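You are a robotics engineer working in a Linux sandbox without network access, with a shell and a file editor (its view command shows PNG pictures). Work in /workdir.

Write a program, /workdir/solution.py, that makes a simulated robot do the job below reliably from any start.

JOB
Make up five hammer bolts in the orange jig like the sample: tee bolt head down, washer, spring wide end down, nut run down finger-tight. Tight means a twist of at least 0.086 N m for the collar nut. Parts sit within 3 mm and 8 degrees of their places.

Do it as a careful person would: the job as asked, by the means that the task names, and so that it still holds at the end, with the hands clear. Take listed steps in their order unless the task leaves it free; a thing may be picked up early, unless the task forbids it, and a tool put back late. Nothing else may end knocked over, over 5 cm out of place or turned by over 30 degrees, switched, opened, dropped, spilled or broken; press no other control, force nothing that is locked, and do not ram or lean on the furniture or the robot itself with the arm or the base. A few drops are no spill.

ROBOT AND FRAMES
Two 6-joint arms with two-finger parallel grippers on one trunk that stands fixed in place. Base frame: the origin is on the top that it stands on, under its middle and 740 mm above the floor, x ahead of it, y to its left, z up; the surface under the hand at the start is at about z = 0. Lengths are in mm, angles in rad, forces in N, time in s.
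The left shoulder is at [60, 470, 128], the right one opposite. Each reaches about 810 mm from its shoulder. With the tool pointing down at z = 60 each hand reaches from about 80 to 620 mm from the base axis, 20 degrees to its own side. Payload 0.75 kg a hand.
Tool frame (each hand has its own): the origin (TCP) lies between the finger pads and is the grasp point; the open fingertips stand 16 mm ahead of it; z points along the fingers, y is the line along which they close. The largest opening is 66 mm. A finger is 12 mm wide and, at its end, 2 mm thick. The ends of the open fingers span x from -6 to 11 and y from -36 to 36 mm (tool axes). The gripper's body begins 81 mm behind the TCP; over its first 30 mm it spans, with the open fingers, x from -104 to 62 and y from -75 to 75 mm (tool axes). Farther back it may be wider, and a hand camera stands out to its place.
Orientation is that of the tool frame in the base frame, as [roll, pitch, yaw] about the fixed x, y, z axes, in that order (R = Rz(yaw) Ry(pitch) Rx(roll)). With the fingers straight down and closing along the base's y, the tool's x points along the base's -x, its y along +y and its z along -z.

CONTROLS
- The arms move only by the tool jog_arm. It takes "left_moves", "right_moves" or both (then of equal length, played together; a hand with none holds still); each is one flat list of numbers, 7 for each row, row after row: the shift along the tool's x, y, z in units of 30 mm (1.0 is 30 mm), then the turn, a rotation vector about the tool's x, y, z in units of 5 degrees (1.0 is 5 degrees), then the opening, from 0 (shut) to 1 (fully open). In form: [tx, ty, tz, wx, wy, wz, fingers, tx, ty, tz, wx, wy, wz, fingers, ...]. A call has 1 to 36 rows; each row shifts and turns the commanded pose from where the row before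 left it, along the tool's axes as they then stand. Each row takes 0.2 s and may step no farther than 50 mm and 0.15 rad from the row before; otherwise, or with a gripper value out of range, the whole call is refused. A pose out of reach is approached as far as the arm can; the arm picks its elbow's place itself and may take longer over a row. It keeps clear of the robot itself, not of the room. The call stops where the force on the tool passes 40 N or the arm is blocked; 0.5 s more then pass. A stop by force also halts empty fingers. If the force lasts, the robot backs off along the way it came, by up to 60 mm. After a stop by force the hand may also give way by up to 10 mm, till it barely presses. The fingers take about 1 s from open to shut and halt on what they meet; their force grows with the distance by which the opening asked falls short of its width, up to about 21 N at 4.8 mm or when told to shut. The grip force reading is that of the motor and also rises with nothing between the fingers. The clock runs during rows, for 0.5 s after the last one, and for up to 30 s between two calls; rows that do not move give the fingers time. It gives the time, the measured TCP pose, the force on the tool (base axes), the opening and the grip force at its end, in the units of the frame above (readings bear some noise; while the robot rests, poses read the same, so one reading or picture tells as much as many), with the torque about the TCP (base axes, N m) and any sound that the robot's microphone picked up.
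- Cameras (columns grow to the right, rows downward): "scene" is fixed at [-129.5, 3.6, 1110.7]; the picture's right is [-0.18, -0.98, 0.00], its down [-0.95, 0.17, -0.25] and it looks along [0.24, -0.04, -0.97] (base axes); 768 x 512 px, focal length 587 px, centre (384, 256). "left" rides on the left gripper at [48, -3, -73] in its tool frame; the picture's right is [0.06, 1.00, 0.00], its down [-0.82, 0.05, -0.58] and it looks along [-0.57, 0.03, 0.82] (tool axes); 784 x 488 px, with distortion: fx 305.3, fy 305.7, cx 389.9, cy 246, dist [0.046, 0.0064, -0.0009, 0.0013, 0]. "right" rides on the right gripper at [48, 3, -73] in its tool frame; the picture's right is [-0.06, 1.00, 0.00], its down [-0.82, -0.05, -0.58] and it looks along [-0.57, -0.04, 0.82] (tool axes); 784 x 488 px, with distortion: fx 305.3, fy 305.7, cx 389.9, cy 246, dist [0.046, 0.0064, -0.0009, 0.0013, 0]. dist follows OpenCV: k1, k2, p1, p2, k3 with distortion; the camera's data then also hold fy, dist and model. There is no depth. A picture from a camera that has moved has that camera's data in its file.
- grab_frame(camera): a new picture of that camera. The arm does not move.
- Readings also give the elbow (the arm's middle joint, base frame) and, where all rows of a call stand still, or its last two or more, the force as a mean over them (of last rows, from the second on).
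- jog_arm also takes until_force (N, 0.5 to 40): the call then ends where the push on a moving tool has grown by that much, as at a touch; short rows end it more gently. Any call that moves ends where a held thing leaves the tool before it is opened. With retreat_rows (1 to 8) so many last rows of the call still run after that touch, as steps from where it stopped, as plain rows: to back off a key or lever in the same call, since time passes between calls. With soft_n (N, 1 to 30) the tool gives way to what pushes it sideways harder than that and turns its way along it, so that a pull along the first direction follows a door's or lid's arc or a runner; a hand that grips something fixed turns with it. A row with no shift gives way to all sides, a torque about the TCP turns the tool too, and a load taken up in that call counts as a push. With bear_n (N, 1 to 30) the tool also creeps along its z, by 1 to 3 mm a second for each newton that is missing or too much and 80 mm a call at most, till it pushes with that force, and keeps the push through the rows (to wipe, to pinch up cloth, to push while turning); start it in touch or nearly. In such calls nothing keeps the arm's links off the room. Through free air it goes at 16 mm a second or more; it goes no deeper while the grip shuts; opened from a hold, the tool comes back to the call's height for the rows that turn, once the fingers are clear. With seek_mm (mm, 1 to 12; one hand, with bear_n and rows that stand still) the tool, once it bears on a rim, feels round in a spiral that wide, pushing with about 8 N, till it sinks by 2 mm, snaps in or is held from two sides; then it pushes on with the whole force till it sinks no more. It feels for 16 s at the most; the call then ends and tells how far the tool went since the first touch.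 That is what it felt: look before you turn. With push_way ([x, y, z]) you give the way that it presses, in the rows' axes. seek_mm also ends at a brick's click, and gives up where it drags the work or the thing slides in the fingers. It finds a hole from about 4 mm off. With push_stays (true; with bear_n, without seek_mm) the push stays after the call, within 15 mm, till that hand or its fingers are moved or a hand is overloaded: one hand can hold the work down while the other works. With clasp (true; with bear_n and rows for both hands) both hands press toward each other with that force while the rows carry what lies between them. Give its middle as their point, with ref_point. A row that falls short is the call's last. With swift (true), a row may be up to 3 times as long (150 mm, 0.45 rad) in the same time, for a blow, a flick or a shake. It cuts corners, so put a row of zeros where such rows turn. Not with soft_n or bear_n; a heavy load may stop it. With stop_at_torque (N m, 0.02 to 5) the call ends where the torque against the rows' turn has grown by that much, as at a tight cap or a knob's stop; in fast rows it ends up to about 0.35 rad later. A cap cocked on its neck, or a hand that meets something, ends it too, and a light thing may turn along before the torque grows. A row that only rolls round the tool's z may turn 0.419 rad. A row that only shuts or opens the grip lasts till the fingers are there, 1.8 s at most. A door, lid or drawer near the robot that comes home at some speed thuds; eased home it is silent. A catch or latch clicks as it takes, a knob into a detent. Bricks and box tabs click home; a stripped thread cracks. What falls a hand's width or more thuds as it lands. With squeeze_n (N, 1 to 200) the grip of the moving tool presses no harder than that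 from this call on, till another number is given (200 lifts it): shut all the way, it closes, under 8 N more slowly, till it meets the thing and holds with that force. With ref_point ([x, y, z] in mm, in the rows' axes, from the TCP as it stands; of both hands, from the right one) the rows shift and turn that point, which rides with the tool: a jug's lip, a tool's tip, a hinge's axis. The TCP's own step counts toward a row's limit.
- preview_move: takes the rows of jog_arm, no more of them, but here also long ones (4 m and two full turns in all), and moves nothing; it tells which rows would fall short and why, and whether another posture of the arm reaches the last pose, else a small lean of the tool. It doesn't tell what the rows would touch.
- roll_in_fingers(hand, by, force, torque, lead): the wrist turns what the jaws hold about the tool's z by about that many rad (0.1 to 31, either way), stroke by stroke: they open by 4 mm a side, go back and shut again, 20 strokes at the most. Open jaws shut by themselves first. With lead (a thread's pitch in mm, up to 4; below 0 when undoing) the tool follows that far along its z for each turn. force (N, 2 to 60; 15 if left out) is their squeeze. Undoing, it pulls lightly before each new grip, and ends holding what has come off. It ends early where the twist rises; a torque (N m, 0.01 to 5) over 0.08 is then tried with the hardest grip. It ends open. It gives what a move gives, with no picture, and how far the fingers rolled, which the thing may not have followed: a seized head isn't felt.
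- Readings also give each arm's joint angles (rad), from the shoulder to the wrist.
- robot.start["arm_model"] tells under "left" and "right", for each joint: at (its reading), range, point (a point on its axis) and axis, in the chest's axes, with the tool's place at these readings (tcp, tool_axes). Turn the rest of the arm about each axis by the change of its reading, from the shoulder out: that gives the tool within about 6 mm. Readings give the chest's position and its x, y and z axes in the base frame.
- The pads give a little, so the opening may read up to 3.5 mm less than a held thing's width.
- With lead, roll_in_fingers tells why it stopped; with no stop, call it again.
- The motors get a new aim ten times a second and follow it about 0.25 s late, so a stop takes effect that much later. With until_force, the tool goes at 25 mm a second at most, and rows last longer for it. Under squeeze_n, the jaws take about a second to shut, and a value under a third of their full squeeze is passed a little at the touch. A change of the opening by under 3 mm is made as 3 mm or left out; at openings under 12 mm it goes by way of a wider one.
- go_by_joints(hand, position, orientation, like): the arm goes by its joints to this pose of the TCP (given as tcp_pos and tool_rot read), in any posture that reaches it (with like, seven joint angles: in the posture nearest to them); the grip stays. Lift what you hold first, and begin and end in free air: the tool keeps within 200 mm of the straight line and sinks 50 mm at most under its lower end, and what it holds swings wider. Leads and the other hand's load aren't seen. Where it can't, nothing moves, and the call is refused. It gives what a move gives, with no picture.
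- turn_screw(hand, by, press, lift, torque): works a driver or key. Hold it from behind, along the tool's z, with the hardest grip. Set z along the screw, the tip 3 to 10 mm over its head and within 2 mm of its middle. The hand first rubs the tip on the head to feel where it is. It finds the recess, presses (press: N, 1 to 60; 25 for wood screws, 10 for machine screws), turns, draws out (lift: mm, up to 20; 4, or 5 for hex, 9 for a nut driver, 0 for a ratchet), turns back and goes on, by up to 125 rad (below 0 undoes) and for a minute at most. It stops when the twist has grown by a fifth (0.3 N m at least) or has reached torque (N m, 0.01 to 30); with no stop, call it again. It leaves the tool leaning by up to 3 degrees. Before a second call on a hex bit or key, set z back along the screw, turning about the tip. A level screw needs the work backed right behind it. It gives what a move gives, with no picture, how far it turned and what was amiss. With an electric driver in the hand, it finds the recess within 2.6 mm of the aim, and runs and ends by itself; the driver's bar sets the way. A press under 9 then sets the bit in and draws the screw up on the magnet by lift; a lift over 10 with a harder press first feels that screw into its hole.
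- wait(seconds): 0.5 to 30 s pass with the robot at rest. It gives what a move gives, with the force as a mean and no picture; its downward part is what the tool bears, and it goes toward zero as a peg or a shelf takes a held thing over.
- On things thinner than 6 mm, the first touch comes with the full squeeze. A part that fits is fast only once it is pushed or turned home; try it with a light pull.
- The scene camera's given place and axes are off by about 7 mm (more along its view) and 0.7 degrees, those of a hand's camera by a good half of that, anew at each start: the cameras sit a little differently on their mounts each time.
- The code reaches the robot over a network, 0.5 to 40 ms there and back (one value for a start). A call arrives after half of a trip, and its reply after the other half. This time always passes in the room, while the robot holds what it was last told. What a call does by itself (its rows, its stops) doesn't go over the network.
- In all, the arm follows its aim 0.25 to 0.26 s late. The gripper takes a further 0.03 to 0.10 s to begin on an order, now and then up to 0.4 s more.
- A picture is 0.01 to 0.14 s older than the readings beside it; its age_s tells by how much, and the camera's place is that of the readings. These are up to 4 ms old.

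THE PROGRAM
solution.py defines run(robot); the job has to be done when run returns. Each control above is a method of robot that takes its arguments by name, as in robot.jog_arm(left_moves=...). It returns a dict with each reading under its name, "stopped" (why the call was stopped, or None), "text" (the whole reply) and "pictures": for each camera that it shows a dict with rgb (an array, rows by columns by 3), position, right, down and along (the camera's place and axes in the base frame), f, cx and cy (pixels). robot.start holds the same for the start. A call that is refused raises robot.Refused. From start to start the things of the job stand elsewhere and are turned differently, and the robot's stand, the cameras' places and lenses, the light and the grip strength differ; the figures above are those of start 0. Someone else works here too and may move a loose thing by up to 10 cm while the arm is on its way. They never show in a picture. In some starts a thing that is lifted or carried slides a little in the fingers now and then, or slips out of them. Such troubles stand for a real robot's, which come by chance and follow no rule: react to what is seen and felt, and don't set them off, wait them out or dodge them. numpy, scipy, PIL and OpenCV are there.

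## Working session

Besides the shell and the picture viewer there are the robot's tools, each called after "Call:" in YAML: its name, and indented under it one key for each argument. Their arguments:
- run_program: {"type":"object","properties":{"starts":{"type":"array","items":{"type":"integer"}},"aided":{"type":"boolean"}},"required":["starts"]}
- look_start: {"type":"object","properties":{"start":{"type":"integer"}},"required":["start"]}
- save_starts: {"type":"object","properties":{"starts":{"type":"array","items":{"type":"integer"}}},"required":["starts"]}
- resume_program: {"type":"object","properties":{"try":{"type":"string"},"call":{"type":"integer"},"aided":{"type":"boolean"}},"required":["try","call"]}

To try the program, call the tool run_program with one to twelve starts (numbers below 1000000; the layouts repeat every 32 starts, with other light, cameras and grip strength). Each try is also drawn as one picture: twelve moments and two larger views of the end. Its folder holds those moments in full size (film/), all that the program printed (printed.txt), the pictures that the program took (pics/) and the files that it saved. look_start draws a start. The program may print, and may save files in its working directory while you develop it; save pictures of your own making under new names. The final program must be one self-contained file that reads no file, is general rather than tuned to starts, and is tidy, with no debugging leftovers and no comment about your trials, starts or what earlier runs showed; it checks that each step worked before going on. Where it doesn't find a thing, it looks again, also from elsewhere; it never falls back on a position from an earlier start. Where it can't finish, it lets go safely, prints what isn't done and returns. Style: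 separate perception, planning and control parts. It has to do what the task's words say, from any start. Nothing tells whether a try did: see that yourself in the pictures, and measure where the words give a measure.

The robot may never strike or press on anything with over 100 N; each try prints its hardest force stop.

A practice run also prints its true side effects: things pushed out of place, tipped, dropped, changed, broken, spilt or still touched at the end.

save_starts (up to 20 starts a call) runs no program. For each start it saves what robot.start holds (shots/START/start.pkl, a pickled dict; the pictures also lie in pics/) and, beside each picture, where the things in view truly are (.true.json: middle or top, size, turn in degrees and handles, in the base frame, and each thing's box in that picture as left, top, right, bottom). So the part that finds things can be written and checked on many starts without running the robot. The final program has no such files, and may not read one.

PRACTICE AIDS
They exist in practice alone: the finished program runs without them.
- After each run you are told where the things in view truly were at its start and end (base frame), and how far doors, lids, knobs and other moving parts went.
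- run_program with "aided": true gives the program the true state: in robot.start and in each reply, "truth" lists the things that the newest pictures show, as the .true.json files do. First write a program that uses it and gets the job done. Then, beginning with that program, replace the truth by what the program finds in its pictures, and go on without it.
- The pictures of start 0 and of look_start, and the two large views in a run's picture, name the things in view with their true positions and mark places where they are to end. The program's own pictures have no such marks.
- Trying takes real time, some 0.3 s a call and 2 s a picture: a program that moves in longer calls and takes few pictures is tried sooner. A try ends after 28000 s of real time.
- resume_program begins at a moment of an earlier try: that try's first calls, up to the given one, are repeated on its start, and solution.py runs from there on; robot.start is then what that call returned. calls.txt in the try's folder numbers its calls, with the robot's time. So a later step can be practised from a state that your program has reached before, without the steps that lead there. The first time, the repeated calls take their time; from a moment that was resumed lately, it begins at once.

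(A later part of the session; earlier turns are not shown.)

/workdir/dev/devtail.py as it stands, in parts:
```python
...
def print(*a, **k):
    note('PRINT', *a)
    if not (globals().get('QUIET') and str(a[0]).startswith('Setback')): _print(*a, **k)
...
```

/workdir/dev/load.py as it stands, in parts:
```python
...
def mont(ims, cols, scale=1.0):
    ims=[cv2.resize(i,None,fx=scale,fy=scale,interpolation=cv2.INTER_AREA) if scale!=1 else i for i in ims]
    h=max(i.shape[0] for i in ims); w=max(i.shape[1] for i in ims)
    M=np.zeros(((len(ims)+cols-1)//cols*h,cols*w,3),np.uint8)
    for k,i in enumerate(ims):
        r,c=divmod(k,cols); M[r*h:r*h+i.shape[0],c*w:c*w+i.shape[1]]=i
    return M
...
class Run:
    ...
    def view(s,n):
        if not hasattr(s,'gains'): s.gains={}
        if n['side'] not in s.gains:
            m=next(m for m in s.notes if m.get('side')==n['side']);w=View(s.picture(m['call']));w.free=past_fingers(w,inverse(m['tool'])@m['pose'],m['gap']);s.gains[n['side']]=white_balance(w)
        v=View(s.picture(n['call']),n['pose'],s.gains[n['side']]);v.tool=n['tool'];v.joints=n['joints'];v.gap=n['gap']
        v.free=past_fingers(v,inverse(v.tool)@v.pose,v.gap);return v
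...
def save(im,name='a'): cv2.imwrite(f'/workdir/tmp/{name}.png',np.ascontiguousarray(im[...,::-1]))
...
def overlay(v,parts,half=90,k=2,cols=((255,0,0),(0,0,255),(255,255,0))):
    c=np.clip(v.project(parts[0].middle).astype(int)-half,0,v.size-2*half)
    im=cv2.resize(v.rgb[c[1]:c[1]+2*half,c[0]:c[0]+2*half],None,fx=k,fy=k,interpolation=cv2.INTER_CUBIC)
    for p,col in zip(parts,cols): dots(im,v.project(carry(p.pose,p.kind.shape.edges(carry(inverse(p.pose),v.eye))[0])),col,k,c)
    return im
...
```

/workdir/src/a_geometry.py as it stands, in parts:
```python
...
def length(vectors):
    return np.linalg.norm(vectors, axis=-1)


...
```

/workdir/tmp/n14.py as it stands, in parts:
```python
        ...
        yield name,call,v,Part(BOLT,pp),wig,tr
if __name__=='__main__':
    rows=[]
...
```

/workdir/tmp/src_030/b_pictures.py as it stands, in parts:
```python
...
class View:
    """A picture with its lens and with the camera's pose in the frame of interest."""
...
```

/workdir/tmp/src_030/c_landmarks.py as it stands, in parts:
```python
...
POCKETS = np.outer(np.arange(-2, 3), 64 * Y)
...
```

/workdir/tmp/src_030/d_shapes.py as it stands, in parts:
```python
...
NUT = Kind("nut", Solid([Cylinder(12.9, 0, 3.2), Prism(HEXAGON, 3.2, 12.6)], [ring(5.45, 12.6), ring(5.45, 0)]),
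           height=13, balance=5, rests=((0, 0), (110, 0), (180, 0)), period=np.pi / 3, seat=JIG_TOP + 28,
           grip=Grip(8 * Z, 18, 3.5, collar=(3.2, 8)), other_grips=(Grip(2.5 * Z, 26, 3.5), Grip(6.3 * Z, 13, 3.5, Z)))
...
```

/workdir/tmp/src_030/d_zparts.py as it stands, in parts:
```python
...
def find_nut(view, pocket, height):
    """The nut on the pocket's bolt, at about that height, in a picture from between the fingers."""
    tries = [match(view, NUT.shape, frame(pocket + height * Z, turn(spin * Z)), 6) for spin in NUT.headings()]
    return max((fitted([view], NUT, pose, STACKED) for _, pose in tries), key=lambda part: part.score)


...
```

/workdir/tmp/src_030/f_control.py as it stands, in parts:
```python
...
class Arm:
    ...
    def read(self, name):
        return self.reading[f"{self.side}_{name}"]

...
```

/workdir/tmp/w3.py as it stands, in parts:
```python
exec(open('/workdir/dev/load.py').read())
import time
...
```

Call:
run_program:
  starts: [124,125,126,127,128,129,130,131,150,151,152,153]

```text
start 124: the program ran to its end; ended at 2074 s after 1147 calls; force stops 0; side effects: none; picture: runs/030_start124/film.png
truly, at the start (base frame, mm): tee bolt middle [141.0, 295.0, 26.0], turned 141.0 degrees; wide washer middle [350.0, 345.0, 20.0], turned -90.0 degrees; cone spring middle [222.0, -212.0, 12.0], turned -102.0 degrees; tee bolt middle [215.0, 285.0, 32.0], turned -90.0 degrees; wide washer middle [350.0, 285.0, 20.0], turned -90.0 degrees; cone spring middle [203.0, -283.0, 12.0], turned -46.0 degrees; tee bolt middle [218.0, 127.0, 26.0], turned -101.0 degrees; wide washer middle [350.0, 225.0, 20.0], turned -90.0 degrees; cone spring middle [121.0, -270.0, 12.0], turned 80.0 degrees; tee bolt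 middle [275.0, 315.0, 32.0], turned -90.0 degrees; wide washer middle [410.0, 315.0, 20.0], turned -90.0 degrees; cone spring middle [156.0, -191.0, 12.0], turned 95.0 degrees; tee bolt middle [275.0, 255.0, 32.0], turned -90.0 degrees; wide washer middle [410.0, 255.0, 20.0], turned -90.0 degrees; cone spring middle [282.0, -351.0, 12.0], turned -138.0 degrees; collar nut middle [383.0, -227.0, 7.0], turned 64.0 degrees
truly, at the end (base frame, mm): tee bolt middle [310.0, 108.0, 40.0], turned 87.0 degrees; wide washer middle [309.0, 108.0, 27.0], turned -120.0 degrees; cone spring middle [309.0, 109.0, 40.0], turned -109.0 degrees; tee bolt middle [310.0, 44.0, 40.0], turned -93.0 degrees; wide washer middle [310.0, 44.0, 27.0], turned -132.0 degrees; cone spring middle [310.0, -19.0, 40.0], turned -45.0 degrees; tee bolt middle [310.0, -148.0, 40.0], turned 87.0 degrees; wide washer middle [310.0, -148.0, 27.0], turned -68.0 degrees; cone spring middle [309.0, -149.0, 40.0], turned 69.0 degrees; tee bolt middle [310.0, -20.0, 40.0], turned -93.0 degrees; wide washer middle [310.0, -85.0, 27.0], turned -117.0 degrees; cone spring middle [310.0, -86.0, 40.0], turned 91.0 degrees; tee bolt middle [310.0, -84.0, 40.0], turned -93.0 degrees; wide washer middle [310.0, -20.0, 27.0], turned -120.0 degrees; cone spring middle [310.0, 43.0, 40.0], turned -86.0 degrees; collar nut middle [310.0, -84.0, 58.0], turned 49.0 degrees
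Setback: a bolt slipped out of the fingers.
Setback: the nut has gone from between the fingers.
All five hammer bolts are made up.
calls 1147 cpu 204 wall 1558

start 125: the program ran to its end; ended at 2067 s after 1203 calls; force stops 0; side effects: none; picture: runs/030_start125/film.png
truly, at the start (base frame, mm): tee bolt middle [145.0, 289.0, 26.0], turned -171.0 degrees; wide washer middle [350.0, 345.0, 20.0], turned -90.0 degrees; cone spring middle [139.0, -206.0, 12.0], turned -109.0 degrees; tee bolt middle [215.0, 285.0, 32.0], turned -90.0 degrees; wide washer middle [350.0, 285.0, 20.0], turned -90.0 degrees; cone spring middle [198.0, -315.0, 12.0], turned -1.0 degrees; tee bolt middle [215.0, 225.0, 32.0], turned -90.0 degrees; wide washer middle [350.0, 225.0, 20.0], turned -90.0 degrees; cone spring middle [207.0, -412.0, 12.0], turned 13.0 degrees; tee bolt middle [275.0, 315.0, 32.0], turned -90.0 degrees; wide washer middle [410.0, 315.0, 20.0], turned -90.0 degrees; cone spring middle [396.0, -178.0, 12.0], turned 95.0 degrees; tee bolt middle [275.0, 255.0, 32.0], turned -90.0 degrees; wide washer middle [410.0, 255.0, 20.0], turned -90.0 degrees; cone spring middle [254.0, -350.0, 12.0], turned -144.0 degrees; collar nut middle [249.0, -206.0, 7.0], turned 90.0 degrees
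truly, at the end (base frame, mm): tee bolt middle [310.0, 108.0, 40.0], turned -93.0 degrees; wide washer middle [310.0, 43.0, 27.0], turned -140.0 degrees; cone spring middle [310.0, -147.0, 40.0], turned -111.0 degrees; tee bolt middle [310.0, -20.0, 40.0], turned 87.0 degrees; wide washer middle [310.0, 108.0, 27.0], turned -133.0 degrees; cone spring middle [310.0, -85.0, 40.0], turned 16.0 degrees; tee bolt middle [310.0, 44.0, 40.0], turned -93.0 degrees; wide washer middle [310.0, -148.0, 27.0], turned -179.0 degrees; cone spring middle [310.0, -20.0, 40.0], turned 47.0 degrees; tee bolt middle [310.0, -84.0, 40.0], turned 87.0 degrees; wide washer middle [309.0, -21.0, 27.0], turned -115.0 degrees; cone spring middle [310.0, 107.0, 40.0], turned 152.0 degrees; tee bolt middle [310.0, -148.0, 40.0], turned -93.0 degrees; wide washer middle [310.0, -84.0, 27.0], turned -135.0 degrees; cone spring middle [310.0, 45.0, 40.0], turned -106.0 degrees; collar nut middle [310.0, -84.0, 58.0], turned 106.0 degrees
All five hammer bolts are made up.
calls 1203 cpu 178 wall 1511

start 126: the program ran to its end; ended at 2099 s after 1191 calls; force stops 0; side effects: none; picture: runs/030_start126/film.png
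truly, at the start (base frame, mm): tee bolt middle [215.0, 445.0, 32.0], turned -90.0 degrees; wide washer middle [350.0, 445.0, 20.0], turned -90.0 degrees; cone spring middle [122.0, -27.0, 12.0], turned -77.0 degrees; tee bolt middle [215.0, 385.0, 32.0], turned -90.0 degrees; wide washer middle [350.0, 385.0, 20.0], turned -90.0 degrees; cone spring middle [348.0, -257.0, 12.0], turned -42.0 degrees; tee bolt middle [215.0, 325.0, 32.0], turned -90.0 degrees; wide washer middle [350.0, 325.0, 20.0], turned -90.0 degrees; cone spring middle [77.0, -250.0, 12.0], turned 73.0 degrees; tee bolt middle [275.0, 415.0, 32.0], turned -90.0 degrees; wide washer middle [410.0, 415.0, 20.0], turned -90.0 degrees; cone spring middle [260.0, -172.0, 12.0], turned 85.0 degrees; tee bolt middle [275.0, 355.0, 32.0], turned -90.0 degrees; wide washer middle [410.0, 355.0, 20.0], turned -90.0 degrees; cone spring middle [270.0, -237.0, 12.0], turned 173.0 degrees; collar nut middle [342.0, -155.0, 7.0], turned 73.0 degrees
truly, at the end (base frame, mm): tee bolt middle [310.0, 143.0, 40.0], turned -93.0 degrees; wide washer middle [310.0, 208.0, 27.0], turned -137.0 degrees; cone spring middle [310.0, 208.0, 40.0], turned -49.0 degrees; tee bolt middle [310.0, 208.0, 40.0], turned -93.0 degrees; wide washer middle [311.0, 144.0, 27.0], turned 173.0 degrees; cone spring middle [311.0, 142.0, 40.0], turned 36.0 degrees; tee bolt middle [310.0, -47.0, 40.0], turned 87.0 degrees; wide washer middle [310.0, 17.0, 27.0], turned -63.0 degrees; cone spring middle [310.0, -49.0, 40.0], turned 57.0 degrees; tee bolt middle [310.0, 79.0, 40.0], turned -93.0 degrees; wide washer middle [310.0, 79.0, 27.0], turned -147.0 degrees; cone spring middle [310.0, 16.0, 40.0], turned 86.0 degrees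; tee bolt middle [310.0, 16.0, 40.0], turned -93.0 degrees; wide washer middle [311.0, -47.0, 27.0], turned 51.0 degrees; cone spring middle [310.0, 81.0, 40.0], turned -170.0 degrees; collar nut middle [310.0, 16.0, 58.0], turned 44.0 degrees
Setback: the fingers did not close on the nut's flats.
All five hammer bolts are made up.
calls 1191 cpu 186 wall 1560

start 127: the program ran to its end; ended at 2019 s after 1172 calls; force stops 0; side effects: none; picture: runs/030_start127/film.png
truly, at the start (base frame, mm): tee bolt middle [215.0, 345.0, 32.0], turned -90.0 degrees; wide washer middle [350.0, 345.0, 20.0], turned -90.0 degrees; cone spring middle [216.0, -225.0, 12.0], turned -72.0 degrees; tee bolt middle [215.0, 285.0, 32.0], turned -90.0 degrees; wide washer middle [350.0, 285.0, 20.0], turned -90.0 degrees; cone spring middle [172.0, -284.0, 12.0], turned -12.0 degrees; tee bolt middle [134.0, 141.0, 26.0], turned 160.0 degrees; wide washer middle [350.0, 225.0, 20.0], turned -90.0 degrees; cone spring middle [133.0, -357.0, 12.0], turned 73.0 degrees; tee bolt middle [59.0, 289.0, 26.0], turned 56.0 degrees; wide washer middle [410.0, 315.0, 20.0], turned -90.0 degrees; cone spring middle [301.0, -244.0, 12.0], turned 130.0 degrees; tee bolt middle [275.0, 255.0, 32.0], turned -90.0 degrees; wide washer middle [410.0, 255.0, 20.0], turned -90.0 degrees; cone spring middle [296.0, -343.0, 12.0], turned -165.0 degrees; collar nut middle [476.0, -202.0, 7.0], turned -65.0 degrees
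truly, at the end (base frame, mm): tee bolt middle [310.0, 108.0, 40.0], turned -93.0 degrees; wide washer middle [311.0, 44.0, 27.0], turned -131.0 degrees; cone spring middle [310.0, -148.0, 40.0], turned -61.0 degrees; tee bolt middle [310.0, 43.0, 40.0], turned -93.0 degrees; wide washer middle [310.0, 109.0, 27.0], turned -110.0 degrees; cone spring middle [310.0, -84.0, 40.0], turned -26.0 degrees; tee bolt middle [310.0, -84.0, 40.0], turned 87.0 degrees; wide washer middle [310.0, -148.0, 27.0], turned -166.0 degrees; cone spring middle [310.0, 44.0, 40.0], turned -61.0 degrees; tee bolt middle [310.0, -148.0, 40.0], turned 87.0 degrees; wide washer middle [310.0, -85.0, 27.0], turned -160.0 degrees; cone spring middle [310.0, 109.0, 40.0], turned -166.0 degrees; tee bolt middle [310.0, -21.0, 40.0], turned -93.0 degrees; wide washer middle [310.0, -21.0, 27.0], turned -129.0 degrees; cone spring middle [310.0, -22.0, 40.0], turned -145.0 degrees; collar nut middle [310.0, -21.0, 58.0], turned -17.0 degrees
All five hammer bolts are made up.
calls 1172 cpu 188 wall 1541

start 128: the program ran to its end; ended at 1983 s after 1138 calls; force stops 0; side effects: none; picture: runs/030_start128/film.png
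truly, at the start (base frame, mm): tee bolt middle [91.0, 261.0, 26.0], turned -32.0 degrees; wide washer middle [350.0, 345.0, 20.0], turned -90.0 degrees; cone spring middle [172.0, -239.0, 12.0], turned -70.0 degrees; tee bolt middle [215.0, 285.0, 32.0], turned -90.0 degrees; wide washer middle [350.0, 285.0, 20.0], turned -90.0 degrees; cone spring middle [168.0, -316.0, 12.0], turned 15.0 degrees; tee bolt middle [237.0, 94.0, 26.0], turned 165.0 degrees; wide washer middle [350.0, 225.0, 20.0], turned -90.0 degrees; cone spring middle [340.0, -374.0, 12.0], turned 51.0 degrees; tee bolt middle [275.0, 315.0, 32.0], turned -90.0 degrees; wide washer middle [410.0, 315.0, 20.0], turned -90.0 degrees; cone spring middle [288.0, -289.0, 12.0], turned 147.0 degrees; tee bolt middle [275.0, 255.0, 32.0], turned -90.0 degrees; wide washer middle [410.0, 255.0, 20.0], turned -90.0 degrees; cone spring middle [230.0, -262.0, 12.0], turned -172.0 degrees; collar nut middle [381.0, -179.0, 7.0], turned 128.0 degrees
truly, at the end (base frame, mm): tee bolt middle [310.0, 108.0, 40.0], turned -93.0 degrees; wide washer middle [310.0, 45.0, 27.0], turned -126.0 degrees; cone spring middle [310.0, -84.0, 40.0], turned -82.0 degrees; tee bolt middle [310.0, 44.0, 40.0], turned -93.0 degrees; wide washer middle [309.0, 108.0, 27.0], turned -130.0 degrees; cone spring middle [311.0, -148.0, 40.0], turned 25.0 degrees; tee bolt middle [310.0, -147.0, 40.0], turned 87.0 degrees; wide washer middle [310.0, -21.0, 27.0], turned -119.0 degrees; cone spring middle [310.0, 107.0, 40.0], turned 153.0 degrees; tee bolt middle [310.0, -84.0, 40.0], turned -93.0 degrees; wide washer middle [311.0, -147.0, 27.0], turned 163.0 degrees; cone spring middle [310.0, 44.0, 40.0], turned 170.0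 degrees; tee bolt middle [310.0, -20.0, 40.0], turned -93.0 degrees; wide washer middle [310.0, -84.0, 27.0], turned -175.0 degrees; cone spring middle [309.0, -20.0, 40.0], turned -156.0 degrees; collar nut middle [310.0, 108.0, 58.0], turned -139.0 degrees
All five hammer bolts are made up.
calls 1138 cpu 182 wall 1490

start 129: the program ran to its end; ended at 2113 s after 1213 calls; force stops 0; side effects: none; picture: runs/030_start129/film.png
truly, at the start (base frame, mm): tee bolt middle [215.0, 345.0, 32.0], turned -90.0 degrees; wide washer middle [350.0, 345.0, 20.0], turned -90.0 degrees; cone spring middle [158.0, -212.0, 12.0], turned -68.0 degrees; tee bolt middle [215.0, 285.0, 32.0], turned -90.0 degrees; wide washer middle [350.0, 285.0, 20.0], turned -90.0 degrees; cone spring middle [151.0, -293.0, 12.0], turned 4.0 degrees; tee bolt middle [215.0, 225.0, 32.0], turned -90.0 degrees; wide washer middle [350.0, 225.0, 20.0], turned -90.0 degrees; tee bolt middle [275.0, 315.0, 32.0], turned -90.0 degrees; wide washer middle [410.0, 315.0, 20.0], turned -90.0 degrees; cone spring middle [241.0, -286.0, 12.0], turned 129.0 degrees; tee bolt middle [152.0, 204.0, 26.0], turned -166.0 degrees; wide washer middle [410.0, 255.0, 20.0], turned -90.0 degrees; cone spring middle [336.0, -241.0, 12.0], turned -166.0 degrees; collar nut middle [427.0, -138.0, 7.0], turned -94.0 degrees; collar nut middle [328.0, -302.0, 7.0], turned 95.0 degrees
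truly, at the end (base frame, mm): tee bolt middle [310.0, 44.0, 40.0], turned -93.0 degrees; wide washer middle [310.0, 44.0, 27.0], turned -121.0 degrees; cone spring middle [310.0, 44.0, 40.0], turned -74.0 degrees; tee bolt middle [310.0, -19.0, 40.0], turned 87.0 degrees; wide washer middle [311.0, 108.0, 27.0], turned -134.0 degrees; cone spring middle [311.0, -148.0, 40.0], turned -16.0 degrees; tee bolt middle [310.0, -148.0, 40.0], turned -93.0 degrees; wide washer middle [310.0, -84.0, 27.0], turned -132.0 degrees; cone spring middle [310.0, -85.0, 40.0], turned 68.0 degrees; tee bolt middle [310.0, -84.0, 40.0], turned 87.0 degrees; wide washer middle [310.0, -20.0, 27.0], turned -126.0 degrees; cone spring middle [310.0, 108.0, 40.0], turned -179.0 degrees; tee bolt middle [310.0, 108.0, 40.0], turned -93.0 degrees; wide washer middle [310.0, -148.0, 27.0], turned -176.0 degrees; cone spring middle [310.0, -20.0, 40.0], turned -141.0 degrees; collar nut middle [310.0, -19.0, 58.0], turned -135.0 degrees
Setback: the spring has gone from between the fingers.
All five hammer bolts are made up.
calls 1213 cpu 196 wall 1555

start 130: the program ran to its end; ended at 2118 s after 1199 calls; force stops 0; side effects: none; picture: runs/030_start130/film.png
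truly, at the start (base frame, mm): tee bolt middle [48.0, 290.0, 26.0], turned -31.0 degrees; wide washer middle [350.0, 345.0, 20.0], turned -90.0 degrees; cone spring middle [112.0, -48.0, 12.0], turned 110.0 degrees; tee bolt middle [244.0, 307.0, 32.0], turned -78.0 degrees; wide washer middle [350.0, 285.0, 20.0], turned -90.0 degrees; cone spring middle [234.0, -226.0, 12.0], turned 10.0 degrees; tee bolt middle [215.0, 225.0, 32.0], turned -90.0 degrees; wide washer middle [350.0, 225.0, 20.0], turned -90.0 degrees; cone spring middle [258.0, -433.0, 12.0], turned 56.0 degrees; tee bolt middle [275.0, 315.0, 32.0], turned -90.0 degrees; wide washer middle [410.0, 315.0, 20.0], turned -90.0 degrees; cone spring middle [329.0, -263.0, 12.0], turned 106.0 degrees; tee bolt middle [163.0, 96.0, 26.0], turned -21.0 degrees; wide washer middle [410.0, 255.0, 20.0], turned -90.0 degrees; cone spring middle [297.0, -365.0, 12.0], turned -161.0 degrees; collar nut middle [408.0, -213.0, 7.0], turned -105.0 degrees
truly, at the end (base frame, mm): tee bolt middle [310.0, -148.0, 40.0], turned 87.0 degrees; wide washer middle [310.0, 44.0, 27.0], turned -124.0 degrees; cone spring middle [310.0, 108.0, 40.0], turned 95.0 degrees; tee bolt middle [310.0, -84.0, 40.0], turned 87.0 degrees; wide washer middle [310.0, 108.0, 27.0], turned -130.0 degrees; cone spring middle [310.0, -85.0, 40.0], turned 15.0 degrees; tee bolt middle [310.0, 108.0, 40.0], turned -93.0 degrees; wide washer middle [310.0, -148.0, 27.0], turned -122.0 degrees; cone spring middle [309.0, -147.0, 40.0], turned 102.0 degrees; tee bolt middle [310.0, 44.0, 40.0], turned -93.0 degrees; wide washer middle [310.0, -20.0, 27.0], turned -143.0 degrees; cone spring middle [309.0, -19.0, 40.0], turned 131.0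 degrees; tee bolt middle [310.0, -20.0, 40.0], turned -93.0 degrees; wide washer middle [310.0, -85.0, 27.0], turned -134.0 degrees; cone spring middle [310.0, 43.0, 40.0], turned -131.0 degrees; collar nut middle [310.0, -84.0, 58.0], turned 102.0 degrees
Setback: the nut is not seen on its bolt.
All five hammer bolts are made up.
calls 1199 cpu 218 wall 1594

start 131: the program ran to its end; ended at 2066 s after 1188 calls; force stops 0; side effects: none; picture: runs/030_start131/film.png
truly, at the start (base frame, mm): tee bolt middle [223.0, 411.0, 26.0], turned -150.0 degrees; wide washer middle [350.0, 345.0, 20.0], turned -90.0 degrees; cone spring middle [209.0, -195.0, 12.0], turned -111.0 degrees; tee bolt middle [215.0, 285.0, 32.0], turned -90.0 degrees; wide washer middle [350.0, 285.0, 20.0], turned -90.0 degrees; tee bolt middle [215.0, 225.0, 32.0], turned -90.0 degrees; wide washer middle [350.0, 225.0, 20.0], turned -90.0 degrees; cone spring middle [331.0, -426.0, 12.0], turned 33.0 degrees; tee bolt middle [275.0, 315.0, 32.0], turned -90.0 degrees; wide washer middle [410.0, 315.0, 20.0], turned -90.0 degrees; cone spring middle [192.0, -275.0, 12.0], turned 111.0 degrees; tee bolt middle [49.0, 134.0, 26.0], turned -6.0 degrees; wide washer middle [410.0, 255.0, 20.0], turned -90.0 degrees; cone spring middle [279.0, -344.0, 12.0], turned -151.0 degrees; collar nut middle [343.0, -261.0, 7.0], turned 98.0 degrees; collar nut middle [411.0, -190.0, 7.0], turned 74.0 degrees
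truly, at the end (base frame, mm): tee bolt middle [310.0, -84.0, 40.0], turned -93.0 degrees; wide washer middle [310.0, 43.0, 27.0], turned -135.0 degrees; cone spring middle [309.0, 106.0, 40.0], turned -64.0 degrees; tee bolt middle [310.0, -20.0, 40.0], turned -93.0 degrees; wide washer middle [310.0, 107.0, 27.0], turned -131.0 degrees; cone spring middle [311.0, -20.0, 40.0], turned -19.0 degrees; tee bolt middle [310.0, 108.0, 40.0], turned -93.0 degrees; wide washer middle [309.0, -148.0, 27.0], turned -179.0 degrees; cone spring middle [310.0, -84.0, 40.0], turned 95.0 degrees; tee bolt middle [310.0, -147.0, 40.0], turned 87.0 degrees; wide washer middle [311.0, -20.0, 27.0], turned -142.0 degrees; cone spring middle [310.0, -148.0, 40.0], turned 100.0 degrees; tee bolt middle [310.0, 44.0, 40.0], turned 87.0 degrees; wide washer middle [310.0, -85.0, 27.0], turned -131.0 degrees; cone spring middle [310.0, 43.0, 40.0], turned -103.0 degrees; collar nut middle [310.0, -147.0, 58.0], turned 103.0 degrees
All five hammer bolts are made up.
calls 1188 cpu 168 wall 1496

start 150: the program ran to its end; ended at 2321 s after 1321 calls; force stops 0; side effects: none; picture: runs/030_start150/film.png
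truly, at the start (base frame, mm): tee bolt middle [215.0, 345.0, 32.0], turned -90.0 degrees; wide washer middle [350.0, 345.0, 20.0], turned -90.0 degrees; cone spring middle [167.0, -147.0, 12.0], turned -56.0 degrees; tee bolt middle [215.0, 285.0, 32.0], turned -90.0 degrees; wide washer middle [350.0, 285.0, 20.0], turned -90.0 degrees; cone spring middle [159.0, -207.0, 12.0], turned 5.0 degrees; tee bolt middle [215.0, 225.0, 32.0], turned -90.0 degrees; wide washer middle [350.0, 225.0, 20.0], turned -90.0 degrees; tee bolt middle [275.0, 315.0, 32.0], turned -90.0 degrees; wide washer middle [410.0, 315.0, 20.0], turned -90.0 degrees; cone spring middle [344.0, -253.0, 12.0], turned 112.0 degrees; tee bolt middle [150.0, 194.0, 6.0], turned 128.0 degrees; wide washer middle [410.0, 255.0, 20.0], turned -90.0 degrees; cone spring middle [309.0, -327.0, 12.0], turned -158.0 degrees; collar nut middle [418.0, -210.0, 7.0], turned 73.0 degrees; collar nut middle [401.0, -275.0, 7.0], turned 126.0 degrees
truly, at the end (base frame, mm): tee bolt middle [310.0, 43.0, 40.0], turned -93.0 degrees; wide washer middle [309.0, 44.0, 27.0], turned -136.0 degrees; cone spring middle [311.0, -19.0, 40.0], turned -75.0 degrees; tee bolt middle [310.0, -19.0, 40.0], turned -93.0 degrees; wide washer middle [310.0, 108.0, 27.0], turned -133.0 degrees; cone spring middle [309.0, -149.0, 40.0], turned -3.0 degrees; tee bolt middle [310.0, 108.0, 40.0], turned -93.0 degrees; wide washer middle [310.0, -149.0, 27.0], turned -169.0 degrees; cone spring middle [310.0, -84.0, 40.0], turned 51.0 degrees; tee bolt middle [310.0, -84.0, 40.0], turned -93.0 degrees; wide washer middle [310.0, -84.0, 27.0], turned -155.0 degrees; cone spring middle [310.0, 108.0, 40.0], turned -166.0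 degrees; tee bolt middle [310.0, -148.0, 40.0], turned 87.0 degrees; wide washer middle [310.0, -20.0, 27.0], turned -109.0 degrees; cone spring middle [310.0, 45.0, 40.0], turned -118.0 degrees; collar nut middle [310.0, 108.0, 58.0], turned 168.0 degrees
Setback: a bolt slipped out of the fingers.
Setback: the nut has gone from between the fingers.
All five hammer bolts are made up.
calls 1321 cpu 194 wall 1623

start 151: the program ran to its end; ended at 2196 s after 1243 calls; force stops 0; side effects: none; picture: runs/030_start151/film.png
truly, at the start (base frame, mm): tee bolt middle [98.0, 338.0, 26.0], turned 45.0 degrees; wide washer middle [300.0, 395.0, 20.0], turned -90.0 degrees; cone spring middle [170.0, -106.0, 12.0], turned -88.0 degrees; tee bolt middle [165.0, 335.0, 32.0], turned -90.0 degrees; wide washer middle [300.0, 335.0, 20.0], turned -90.0 degrees; cone spring middle [78.0, -260.0, 12.0], turned -56.0 degrees; tee bolt middle [165.0, 275.0, 32.0], turned -90.0 degrees; wide washer middle [300.0, 275.0, 20.0], turned -90.0 degrees; cone spring middle [105.0, -330.0, 12.0], turned 45.0 degrees; tee bolt middle [225.0, 365.0, 32.0], turned -90.0 degrees; wide washer middle [360.0, 365.0, 20.0], turned -90.0 degrees; cone spring middle [197.0, -224.0, 12.0], turned 149.0 degrees; tee bolt middle [225.0, 305.0, 32.0], turned -90.0 degrees; wide washer middle [360.0, 305.0, 20.0], turned -90.0 degrees; cone spring middle [273.0, -321.0, 12.0], turned 175.0 degrees; collar nut middle [297.0, -210.0, 7.0], turned -6.0 degrees
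truly, at the end (base frame, mm): tee bolt middle [260.0, -97.0, 40.0], turned 87.0 degrees; wide washer middle [260.0, 94.0, 27.0], turned -128.0 degrees; cone spring middle [260.0, 158.0, 40.0], turned -66.0 degrees; tee bolt middle [260.0, -34.0, 40.0], turned -93.0 degrees; wide washer middle [260.0, 158.0, 27.0], turned -130.0 degrees; cone spring middle [260.0, -33.0, 40.0], turned -77.0 degrees; tee bolt middle [260.0, 158.0, 40.0], turned -93.0 degrees; wide washer middle [260.0, 29.0, 27.0], turned -129.0 degrees; cone spring middle [260.0, -98.0, 40.0], turned 15.0 degrees; tee bolt middle [260.0, 94.0, 40.0], turned -93.0 degrees; wide washer middle [260.0, -33.0, 27.0], turned -71.0 degrees; cone spring middle [260.0, 30.0, 40.0], turned 139.0 degrees; tee bolt middle [260.0, 30.0, 40.0], turned -93.0 degrees; wide washer middle [260.0, -98.0, 27.0], turned -104.0 degrees; cone spring middle [262.0, 94.0, 40.0], turned -169.0 degrees; collar nut middle [260.0, -97.0, 58.0], turned -14.0 degrees
Setback: the hand does not get down to a bolt.
Setback: a nut slipped out of the fingers.
All five hammer bolts are made up.
calls 1243 cpu 225 wall 1654

start 152: the program ran to its end; ended at 1985 s after 1142 calls; force stops 0; side effects: none; picture: runs/030_start152/film.png
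truly, at the start (base frame, mm): tee bolt middle [215.0, 445.0, 32.0], turned -90.0 degrees; wide washer middle [350.0, 445.0, 20.0], turned -90.0 degrees; cone spring middle [329.0, -224.0, 12.0], turned -91.0 degrees; tee bolt middle [215.0, 385.0, 32.0], turned -90.0 degrees; wide washer middle [350.0, 385.0, 20.0], turned -90.0 degrees; cone spring middle [114.0, -127.0, 12.0], turned -46.0 degrees; tee bolt middle [100.0, 219.0, 26.0], turned 34.0 degrees; wide washer middle [350.0, 325.0, 20.0], turned -90.0 degrees; tee bolt middle [275.0, 415.0, 32.0], turned -90.0 degrees; wide washer middle [410.0, 415.0, 20.0], turned -90.0 degrees; cone spring middle [218.0, -151.0, 12.0], turned 92.0 degrees; tee bolt middle [275.0, 355.0, 32.0], turned -90.0 degrees; wide washer middle [410.0, 355.0, 20.0], turned -90.0 degrees; cone spring middle [241.0, -274.0, 12.0], turned 155.0 degrees; collar nut middle [444.0, -101.0, 7.0], turned 83.0 degrees; collar nut middle [360.0, -162.0, 7.0], turned 95.0 degrees
truly, at the end (base frame, mm): tee bolt middle [310.0, 16.0, 40.0], turned -93.0 degrees; wide washer middle [309.0, 207.0, 27.0], turned -152.0 degrees; cone spring middle [309.0, 145.0, 40.0], turned -89.0 degrees; tee bolt middle [310.0, 208.0, 40.0], turned -93.0 degrees; wide washer middle [310.0, 144.0, 27.0], turned -133.0 degrees; cone spring middle [309.0, 208.0, 40.0], turned -10.0 degrees; tee bolt middle [310.0, -47.0, 40.0], turned -93.0 degrees; wide washer middle [310.0, 80.0, 27.0], turned -139.0 degrees; cone spring middle [310.0, -48.0, 40.0], turned 51.0 degrees; tee bolt middle [310.0, 80.0, 40.0], turned -93.0 degrees; wide washer middle [310.0, 15.0, 27.0], turned -145.0 degrees; cone spring middle [310.0, 15.0, 40.0], turned 80.0 degrees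; tee bolt middle [310.0, 144.0, 40.0], turned -93.0 degrees; wide washer middle [311.0, -47.0, 27.0], turned -138.0 degrees; cone spring middle [311.0, 81.0, 40.0], turned -169.0 degrees; collar nut middle [310.0, 80.0, 58.0], turned 163.0 degrees
All five hammer bolts are made up.
calls 1142 cpu 176 wall 1473

start 153: the program ran to its end; ended at 1986 s after 1146 calls; force stops 0; side effects: none; picture: runs/030_start153/film.png
truly, at the start (base frame, mm): tee bolt middle [165.0, 345.0, 32.0], turned -90.0 degrees; wide washer middle [300.0, 345.0, 20.0], turned -90.0 degrees; tee bolt middle [165.0, 285.0, 32.0], turned -90.0 degrees; wide washer middle [300.0, 285.0, 20.0], turned -90.0 degrees; tee bolt middle [102.0, 76.0, 26.0], turned 143.0 degrees; wide washer middle [300.0, 225.0, 20.0], turned -90.0 degrees; cone spring middle [288.0, -317.0, 12.0], turned 59.0 degrees; tee bolt middle [96.0, 336.0, 26.0], turned 131.0 degrees; wide washer middle [360.0, 315.0, 20.0], turned -90.0 degrees; cone spring middle [208.0, -293.0, 12.0], turned 135.0 degrees; tee bolt middle [225.0, 255.0, 32.0], turned -90.0 degrees; wide washer middle [360.0, 255.0, 20.0], turned -90.0 degrees; cone spring middle [202.0, -391.0, 12.0], turned -170.0 degrees; collar nut middle [318.0, -234.0, 7.0], turned 61.0 degrees; collar nut middle [390.0, -313.0, 7.0], turned 142.0 degrees; collar nut middle [276.0, -407.0, 7.0], turned 118.0 degrees
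truly, at the end (base frame, mm): tee bolt middle [260.0, -83.0, 40.0], turned -93.0 degrees; wide washer middle [260.0, 44.0, 27.0], turned -81.0 degrees; cone spring middle [261.0, 45.0, 40.0], turned -110.0 degrees; tee bolt middle [260.0, 45.0, 40.0], turned -93.0 degrees; wide washer middle [260.0, 107.0, 27.0], turned -70.0 degrees; cone spring middle [259.0, -147.0, 40.0], turned -95.0 degrees; tee bolt middle [260.0, -20.0, 40.0], turned 87.0 degrees; wide washer middle [259.0, -21.0, 27.0], turned -71.0 degrees; cone spring middle [260.0, 108.0, 40.0], turned 95.0 degrees; tee bolt middle [260.0, -148.0, 40.0], turned 87.0 degrees; wide washer middle [261.0, -147.0, 27.0], turned 142.0 degrees; cone spring middle [261.0, -84.0, 40.0], turned 136.0 degrees; tee bolt middle [260.0, 108.0, 40.0], turned -93.0 degrees; wide washer middle [260.0, -83.0, 27.0], turned 74.0 degrees; cone spring middle [261.0, -20.0, 40.0], turned -149.0 degrees; collar nut middle [260.0, -83.0, 58.0], turned 49.0 degrees
All five hammer bolts are made up.
calls 1146 cpu 180 wall 1511
```

```bash
cd /workdir && cat > dev/nuts.py <<'EOF'
import sys,glob,re
for d in sorted(sum((glob.glob(f'/workdir/runs/{a}*') for a in sys.argv[1:]),[])):
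    try: L=open(d+'/notes.txt').read().split('\n')
    except: continue
    tw=[];last=None
    for l in L:
        w=l.split()
        if len(w)>3 and w[1] in('stroke','step'): last=float(w[3])
        elif len(w)>1 and w[1]=='nut' and last is not None:
            if last>0.12: tw.append((last,float(re.findall(r'\[(.*?)\]',l)[0].split()[2])))
            last=None
    st=[l.split()[-1] for l in L if ' stacked ' in l][-5:]
    ev=[re.sub(r'stopped in row \d+ \(\w+ hand\): |; the commanded.*','',l.split('!!')[1])[:50].strip() for l in L if '!!' in l]
    print(d.split('/')[-1],'twist',*[f'{t:.2f}' for t,_ in tw],'| dz',*[f'{z:.1f}' for _,z in tw],'| final',*st,'|',ev)
EOF
python3 dev/nuts.py 029 030; for s in 126 130; do echo == $s; grep -B5 -A5 "PRINT Setback" runs/030_start$s/notes.txt | cut -c1-160; done
```

```text
029_start112 twist 0.29 0.34 0.30 0.33 0.32 | dz 0.2 0.4 -0.2 0.5 0.5 | final 0.02 -0.55 -0.87 -0.67 -0.41 | ['the held thing left the tool']
029_start114 twist 0.37 0.32 0.34 0.29 0.33 | dz 0.0 0.1 0.2 -0.5 -0.1 | final -0.33 -0.58 -1.23 -0.07 -0.40 | []
029_start115 twist 0.27 0.26 0.30 0.32 0.27 | dz 0.7 -0.1 -0.1 -0.3 -0.3 | final 0.31 -0.02 -1.32 -0.90 -1.26 | ['the held thing left the tool']
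029_start116 twist 0.33 0.39 0.33 0.26 0.38 | dz -0.3 -0.5 -0.3 0.0 -0.1 | final -0.67 -0.89 -0.61 -0.28 -0.57 | []
029_start117 twist 0.28 0.34 0.35 0.26 0.22 | dz 0.1 0.0 0.0 -0.5 -0.6 | final -0.25 -1.52 -0.28 -0.86 -0.98 | []
029_start118 twist 0.29 0.27 0.24 0.26 0.26 | dz 0.8 0.4 0.0 -0.9 -0.6 | final 0.04 -0.35 -0.44 -0.83 -1.17 | ['the held thing left the tool', 'the held thing left the tool']
029_start119 twist 0.25 0.28 0.27 0.22 0.33 | dz -0.1 -0.8 -0.6 -0.2 -0.2 | final -0.45 -0.45 -0.28 -0.87 -0.43 | []
029_start120 twist 0.30 0.32 0.27 0.31 0.25 | dz -0.0 -0.4 -0.1 0.2 0.1 | final -0.25 1.05 0.46 0.09 0.83 | []
029_start121 twist 0.29 0.25 0.33 0.32 0.35 | dz -0.1 -1.1 -0.3 -1.0 -0.5 | final -0.72 -1.23 -0.52 -1.09 -1.23 | ['the arm was blocked (upper arm on something outsi', 'the arm was blocked (upper arm on something outsi', 'the arm was blocked (upper arm on something outsi', 'the arm was blocked (upper arm on something outsi', 'the arm was blocked (upper arm on something outsi', 'the arm was blocked (upper arm on something outsi', 'the arm was blocked (upper arm on something outsi', 'the arm was blocked (upper arm on something outsi', 'the arm was blocked (upper arm on something outsi', 'the arm was blocked (upper arm on something outsi']
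029_start122 twist 0.35 0.25 0.26 0.31 0.31 | dz -0.1 -0.1 -0.2 -0.2 -0.5 | final -0.91 -0.84 -1.23 -0.77 -1.00 | []
029_start123 twist 0.22 0.25 0.28 0.30 0.32 | dz -0.1 -0.5 -0.6 -0.2 -0.2 | final -0.81 -0.65 -1.01 -0.40 -0.67 | []
029_start132 twist 0.30 0.34 0.31 0.22 0.34 | dz 0.3 0.3 -0.4 -0.9 -0.2 | final -0.28 -0.61 -0.80 0.19 -1.14 | []
030_start124 twist 0.27 0.21 0.29 0.28 0.33 | dz 0.5 -0.3 -0.2 0.1 0.2 | final -0.68 -1.30 -1.04 -1.24 -1.23 | ['the held thing left the tool']
030_start125 twist 0.25 0.30 0.28 0.24 0.30 | dz 0.3 -0.9 -1.0 0.2 -0.2 | final 0.23 -0.62 -0.93 -0.75 -0.86 | []
030_start126 twist 0.37 0.36 0.32 0.35 0.27 | dz 0.2 -0.3 -1.4 -0.8 -1.1 | final -0.52 -1.95 -1.63 -1.74 -2.18 | []
030_start127 twist 0.30 0.28 0.37 0.35 0.27 | dz -0.2 -0.1 -0.3 0.3 -0.0 | final -0.67 -0.67 -1.08 -0.99 -1.34 | []
030_start128 twist 0.28 0.32 0.26 0.32 0.30 | dz -0.5 -1.1 -0.4 0.0 -0.2 | final -0.28 -0.88 -1.03 -0.61 -0.23 | ['the held thing left the tool', 'the held thing left the tool']
030_start129 twist 0.26 0.29 0.27 0.34 0.30 | dz -0.1 -0.8 -0.4 -0.5 -0.1 | final -1.29 -1.04 -0.95 -0.76 -0.65 | []
030_start130 twist 0.26 0.34 0.28 0.30 0.36 | dz -0.1 -1.0 -0.4 -0.3 -0.6 | final -0.56 -0.98 -0.89 -1.16 -1.20 | []
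030_start131 twist 0.27 0.27 0.29 0.38 0.29 | dz 0.1 0.1 -0.4 -0.5 -0.1 | final -0.90 -1.04 -1.47 -1.18 -1.17 | []
030_start150 twist 0.32 0.34 0.32 0.29 0.32 | dz 0.6 0.3 -0.1 -0.4 -0.3 | final 0.97 0.03 -0.51 -0.41 -0.73 | ['the held thing left the tool', 'the held thing left the tool']
030_start151 twist 0.25 0.35 0.30 0.24 0.29 | dz 0.5 -0.4 -0.4 -0.8 -0.9 | final 0.82 -0.49 0.06 -0.52 -1.18 | ['the held thing left the tool']
030_start152 twist 0.29 0.31 0.31 0.29 0.31 | dz -0.3 -0.5 -1.3 -0.9 -0.4 | final -0.27 -1.28 -1.06 -1.59 -0.38 | []
030_start153 twist 0.31 0.31 0.31 0.25 0.34 | dz 1.2 0.5 1.4 0.1 0.8 | final 0.36 0.30 -0.12 0.53 0.84 | []
== 126
1080 nut 0.51 [-1.9 -1.1 6.5] 4.85 2.92 -1.53
1085 stroke 5.19 0.03 0.00 77.32
1087 nut 0.32 [1.2 1.8 5.2] 4.22 1.17 -28.18
1091 stroke 4.73 0.03 0.00 76.74
1093 nut 0.36 [1.9 2.2 4.4] 3.40 4.66 29.14
1097 PRINT Setback: the fingers did not close on the nut's flats.
1102 stacked 0.10 0.48 0.16 0.61 6.37
1102 STACK 2 4 4
1107 nut 0.53 [0.7 -0.8 6.9] 6.37 1.30 -19.40
1115 stroke 5.22 0.01 0.00 78.80
1117 nut 0.51 [-0.6 -0.3 5.4] 5.49 0.14 0.18
== 130
748 held 0.60 [0.1 -0.0 -0.2 0.2 -0.2 -0.5]
748 pressed [-0.1 -0.1 61.8] 1.18
750 nut 0.55 [0.2 -0.4 9.6] 9.16 0.46 -0.23
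757 stroke 4.82 0.05 0.00 81.48
759 nut 0.34 [3.2 1.4 8.1] 8.28 4.55 24.15
759 PRINT Setback: the nut is not seen on its bolt.
763 stacked 0.12 0.46 0.27 0.65 8.12
763 STACK 2 4 4
775 STUDY [0.0 0.0 12.0] 4 nothing
837 SURVEY n0.77 n0.74 b0.29 b0.27 b0.26 b0.25 b0.23
837 LEADS -41,-126:0.43 -115,218:0.29 -4,219:0.31 10,218:0.25 121,219:0.30 -8,391:0.19 120,391:0.21
```

```bash
cd /workdir && grep -h -B2 -A3 "left the tool" runs/029_start115/notes.txt runs/030_start128/notes.txt | cut -c1-150; cat > tmp/t1.py <<'EOF'
exec(open('/workdir/dev/load.py').read())
import re
# all 'turned' views with their logged results
if not os.path.exists('tmp/turned.pkl'):
    out=[]
    for d in sorted(glob.glob('runs/029_*')+glob.glob('runs/030_*')):
        R=Run(d[5:]); L={int(l.split()[0]):l for l in open(d+'/notes.txt') if l.split()[1:2]==['nut']}
        for n in R.notes:
            if n['tag']=='turned' and n['call'] in L:
                w=L[n['call']].replace('[',' ').replace(']',' ').split(); sc,x,y,z,h,tilt,spin=map(float,w[2:9])
                keep= sc<0.45 or np.random.rand()<0.1
                if keep:
                    v=R.view(n); out.append((d[5:],n['call'],(v.picture,v.pose,v.gains,v.free,v.tool),sc,(x,y,z),h,spin))
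                else: out.append((d[5:],n['call'],None,sc,(x,y,z),h,spin))
    pickle.dump(out,open('tmp/turned.pkl','wb'))
T=pickle.load(open('tmp/turned.pkl','rb'))
def mk(t):
    p,pose,g,free,tool=t[2]; v=View(p,pose,g); v.free=free; v.tool=tool
    return v,min(POCKETS,key=lambda q:length((q-tool[:3,3])[:2]))
if __name__=='__main__':
    print(len(T),np.percentile([t[3] for t in T],[0,1,5,25,50,95]))
    ims=[]
    for t in sorted(T,key=lambda t:t[3])[:12]:
        print(t[0],t[1],t[3:])
        v,pk=mk(t); ims.append(overlay(v,[find_nut(v,pk,NUT.seat+t[5])],half=80,k=2))
    save(mont(ims,4))
EOF
python3 tmp/t1.py
```

```text
657 side washer 0.00
657 side spring 1.57
660 !! stopped in row 2 (right hand): the held thing left the tool; the commanded pose is now the measured one
660 gauge spring [0.3 -0.5 0.6] 29.20
672 stroke 1.53 -0.05 0.00 73.03 stop
673 step 1.56 0.14 0.00
--
607 side washer -1.07
607 side spring -1.75
611 !! stopped in row 2 (right hand): the held thing left the tool; the commanded pose is now the measured one
611 gauge spring [0.7 -0.4 -0.2] 28.80
619 stroke 1.46 -0.05 0.00 71.98 stop
620 step 1.50 0.02 0.00
--
817 side washer -0.00
817 side spring 1.45
820 !! stopped in row 2 (right hand): the held thing left the tool; the commanded pose is now the measured one
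820 gauge spring [-0.3 0.1 -0.1] 29.20
824 side washer -0.40
824 side spring -0.64
1088 [0.32 0.43 0.47 0.52 0.55 0.59]
030_start126 1087 (0.32, (1.2, 1.8, 5.2), 4.22, -28.18)
030_start130 759 (0.34, (3.2, 1.4, 8.1), 8.28, 24.15)
030_start152 1035 (0.34, (-1.4, -1.4, 6.2), 7.62, -23.69)
029_start120 1035 (0.36, (1.2, -2.9, 4.3), 3.15, -22.54)
030_start126 1093 (0.36, (1.9, 2.2, 4.4), 3.4, 29.14)
029_start119 959 (0.42, (-0.1, -0.7, 9.7), 9.4, 0.25)
029_start119 1101 (0.42, (0.1, 0.4, 10.1), 9.6, 0.03)
029_start121 840 (0.42, (0.6, 0.6, 8.2), 8.28, 1.71)
030_start151 1142 (0.42, (-0.1, 0.4, 9.0), 8.71, -0.39)
029_start120 995 (0.43, (-0.4, 0.5, 10.2), 9.6, 0.26)
030_start128 1033 (0.43, (-0.1, -0.0, 9.8), 9.32, 0.23)
030_start152 893 (0.43, (-0.1, 0.2, 8.8), 8.43, -0.13)
```

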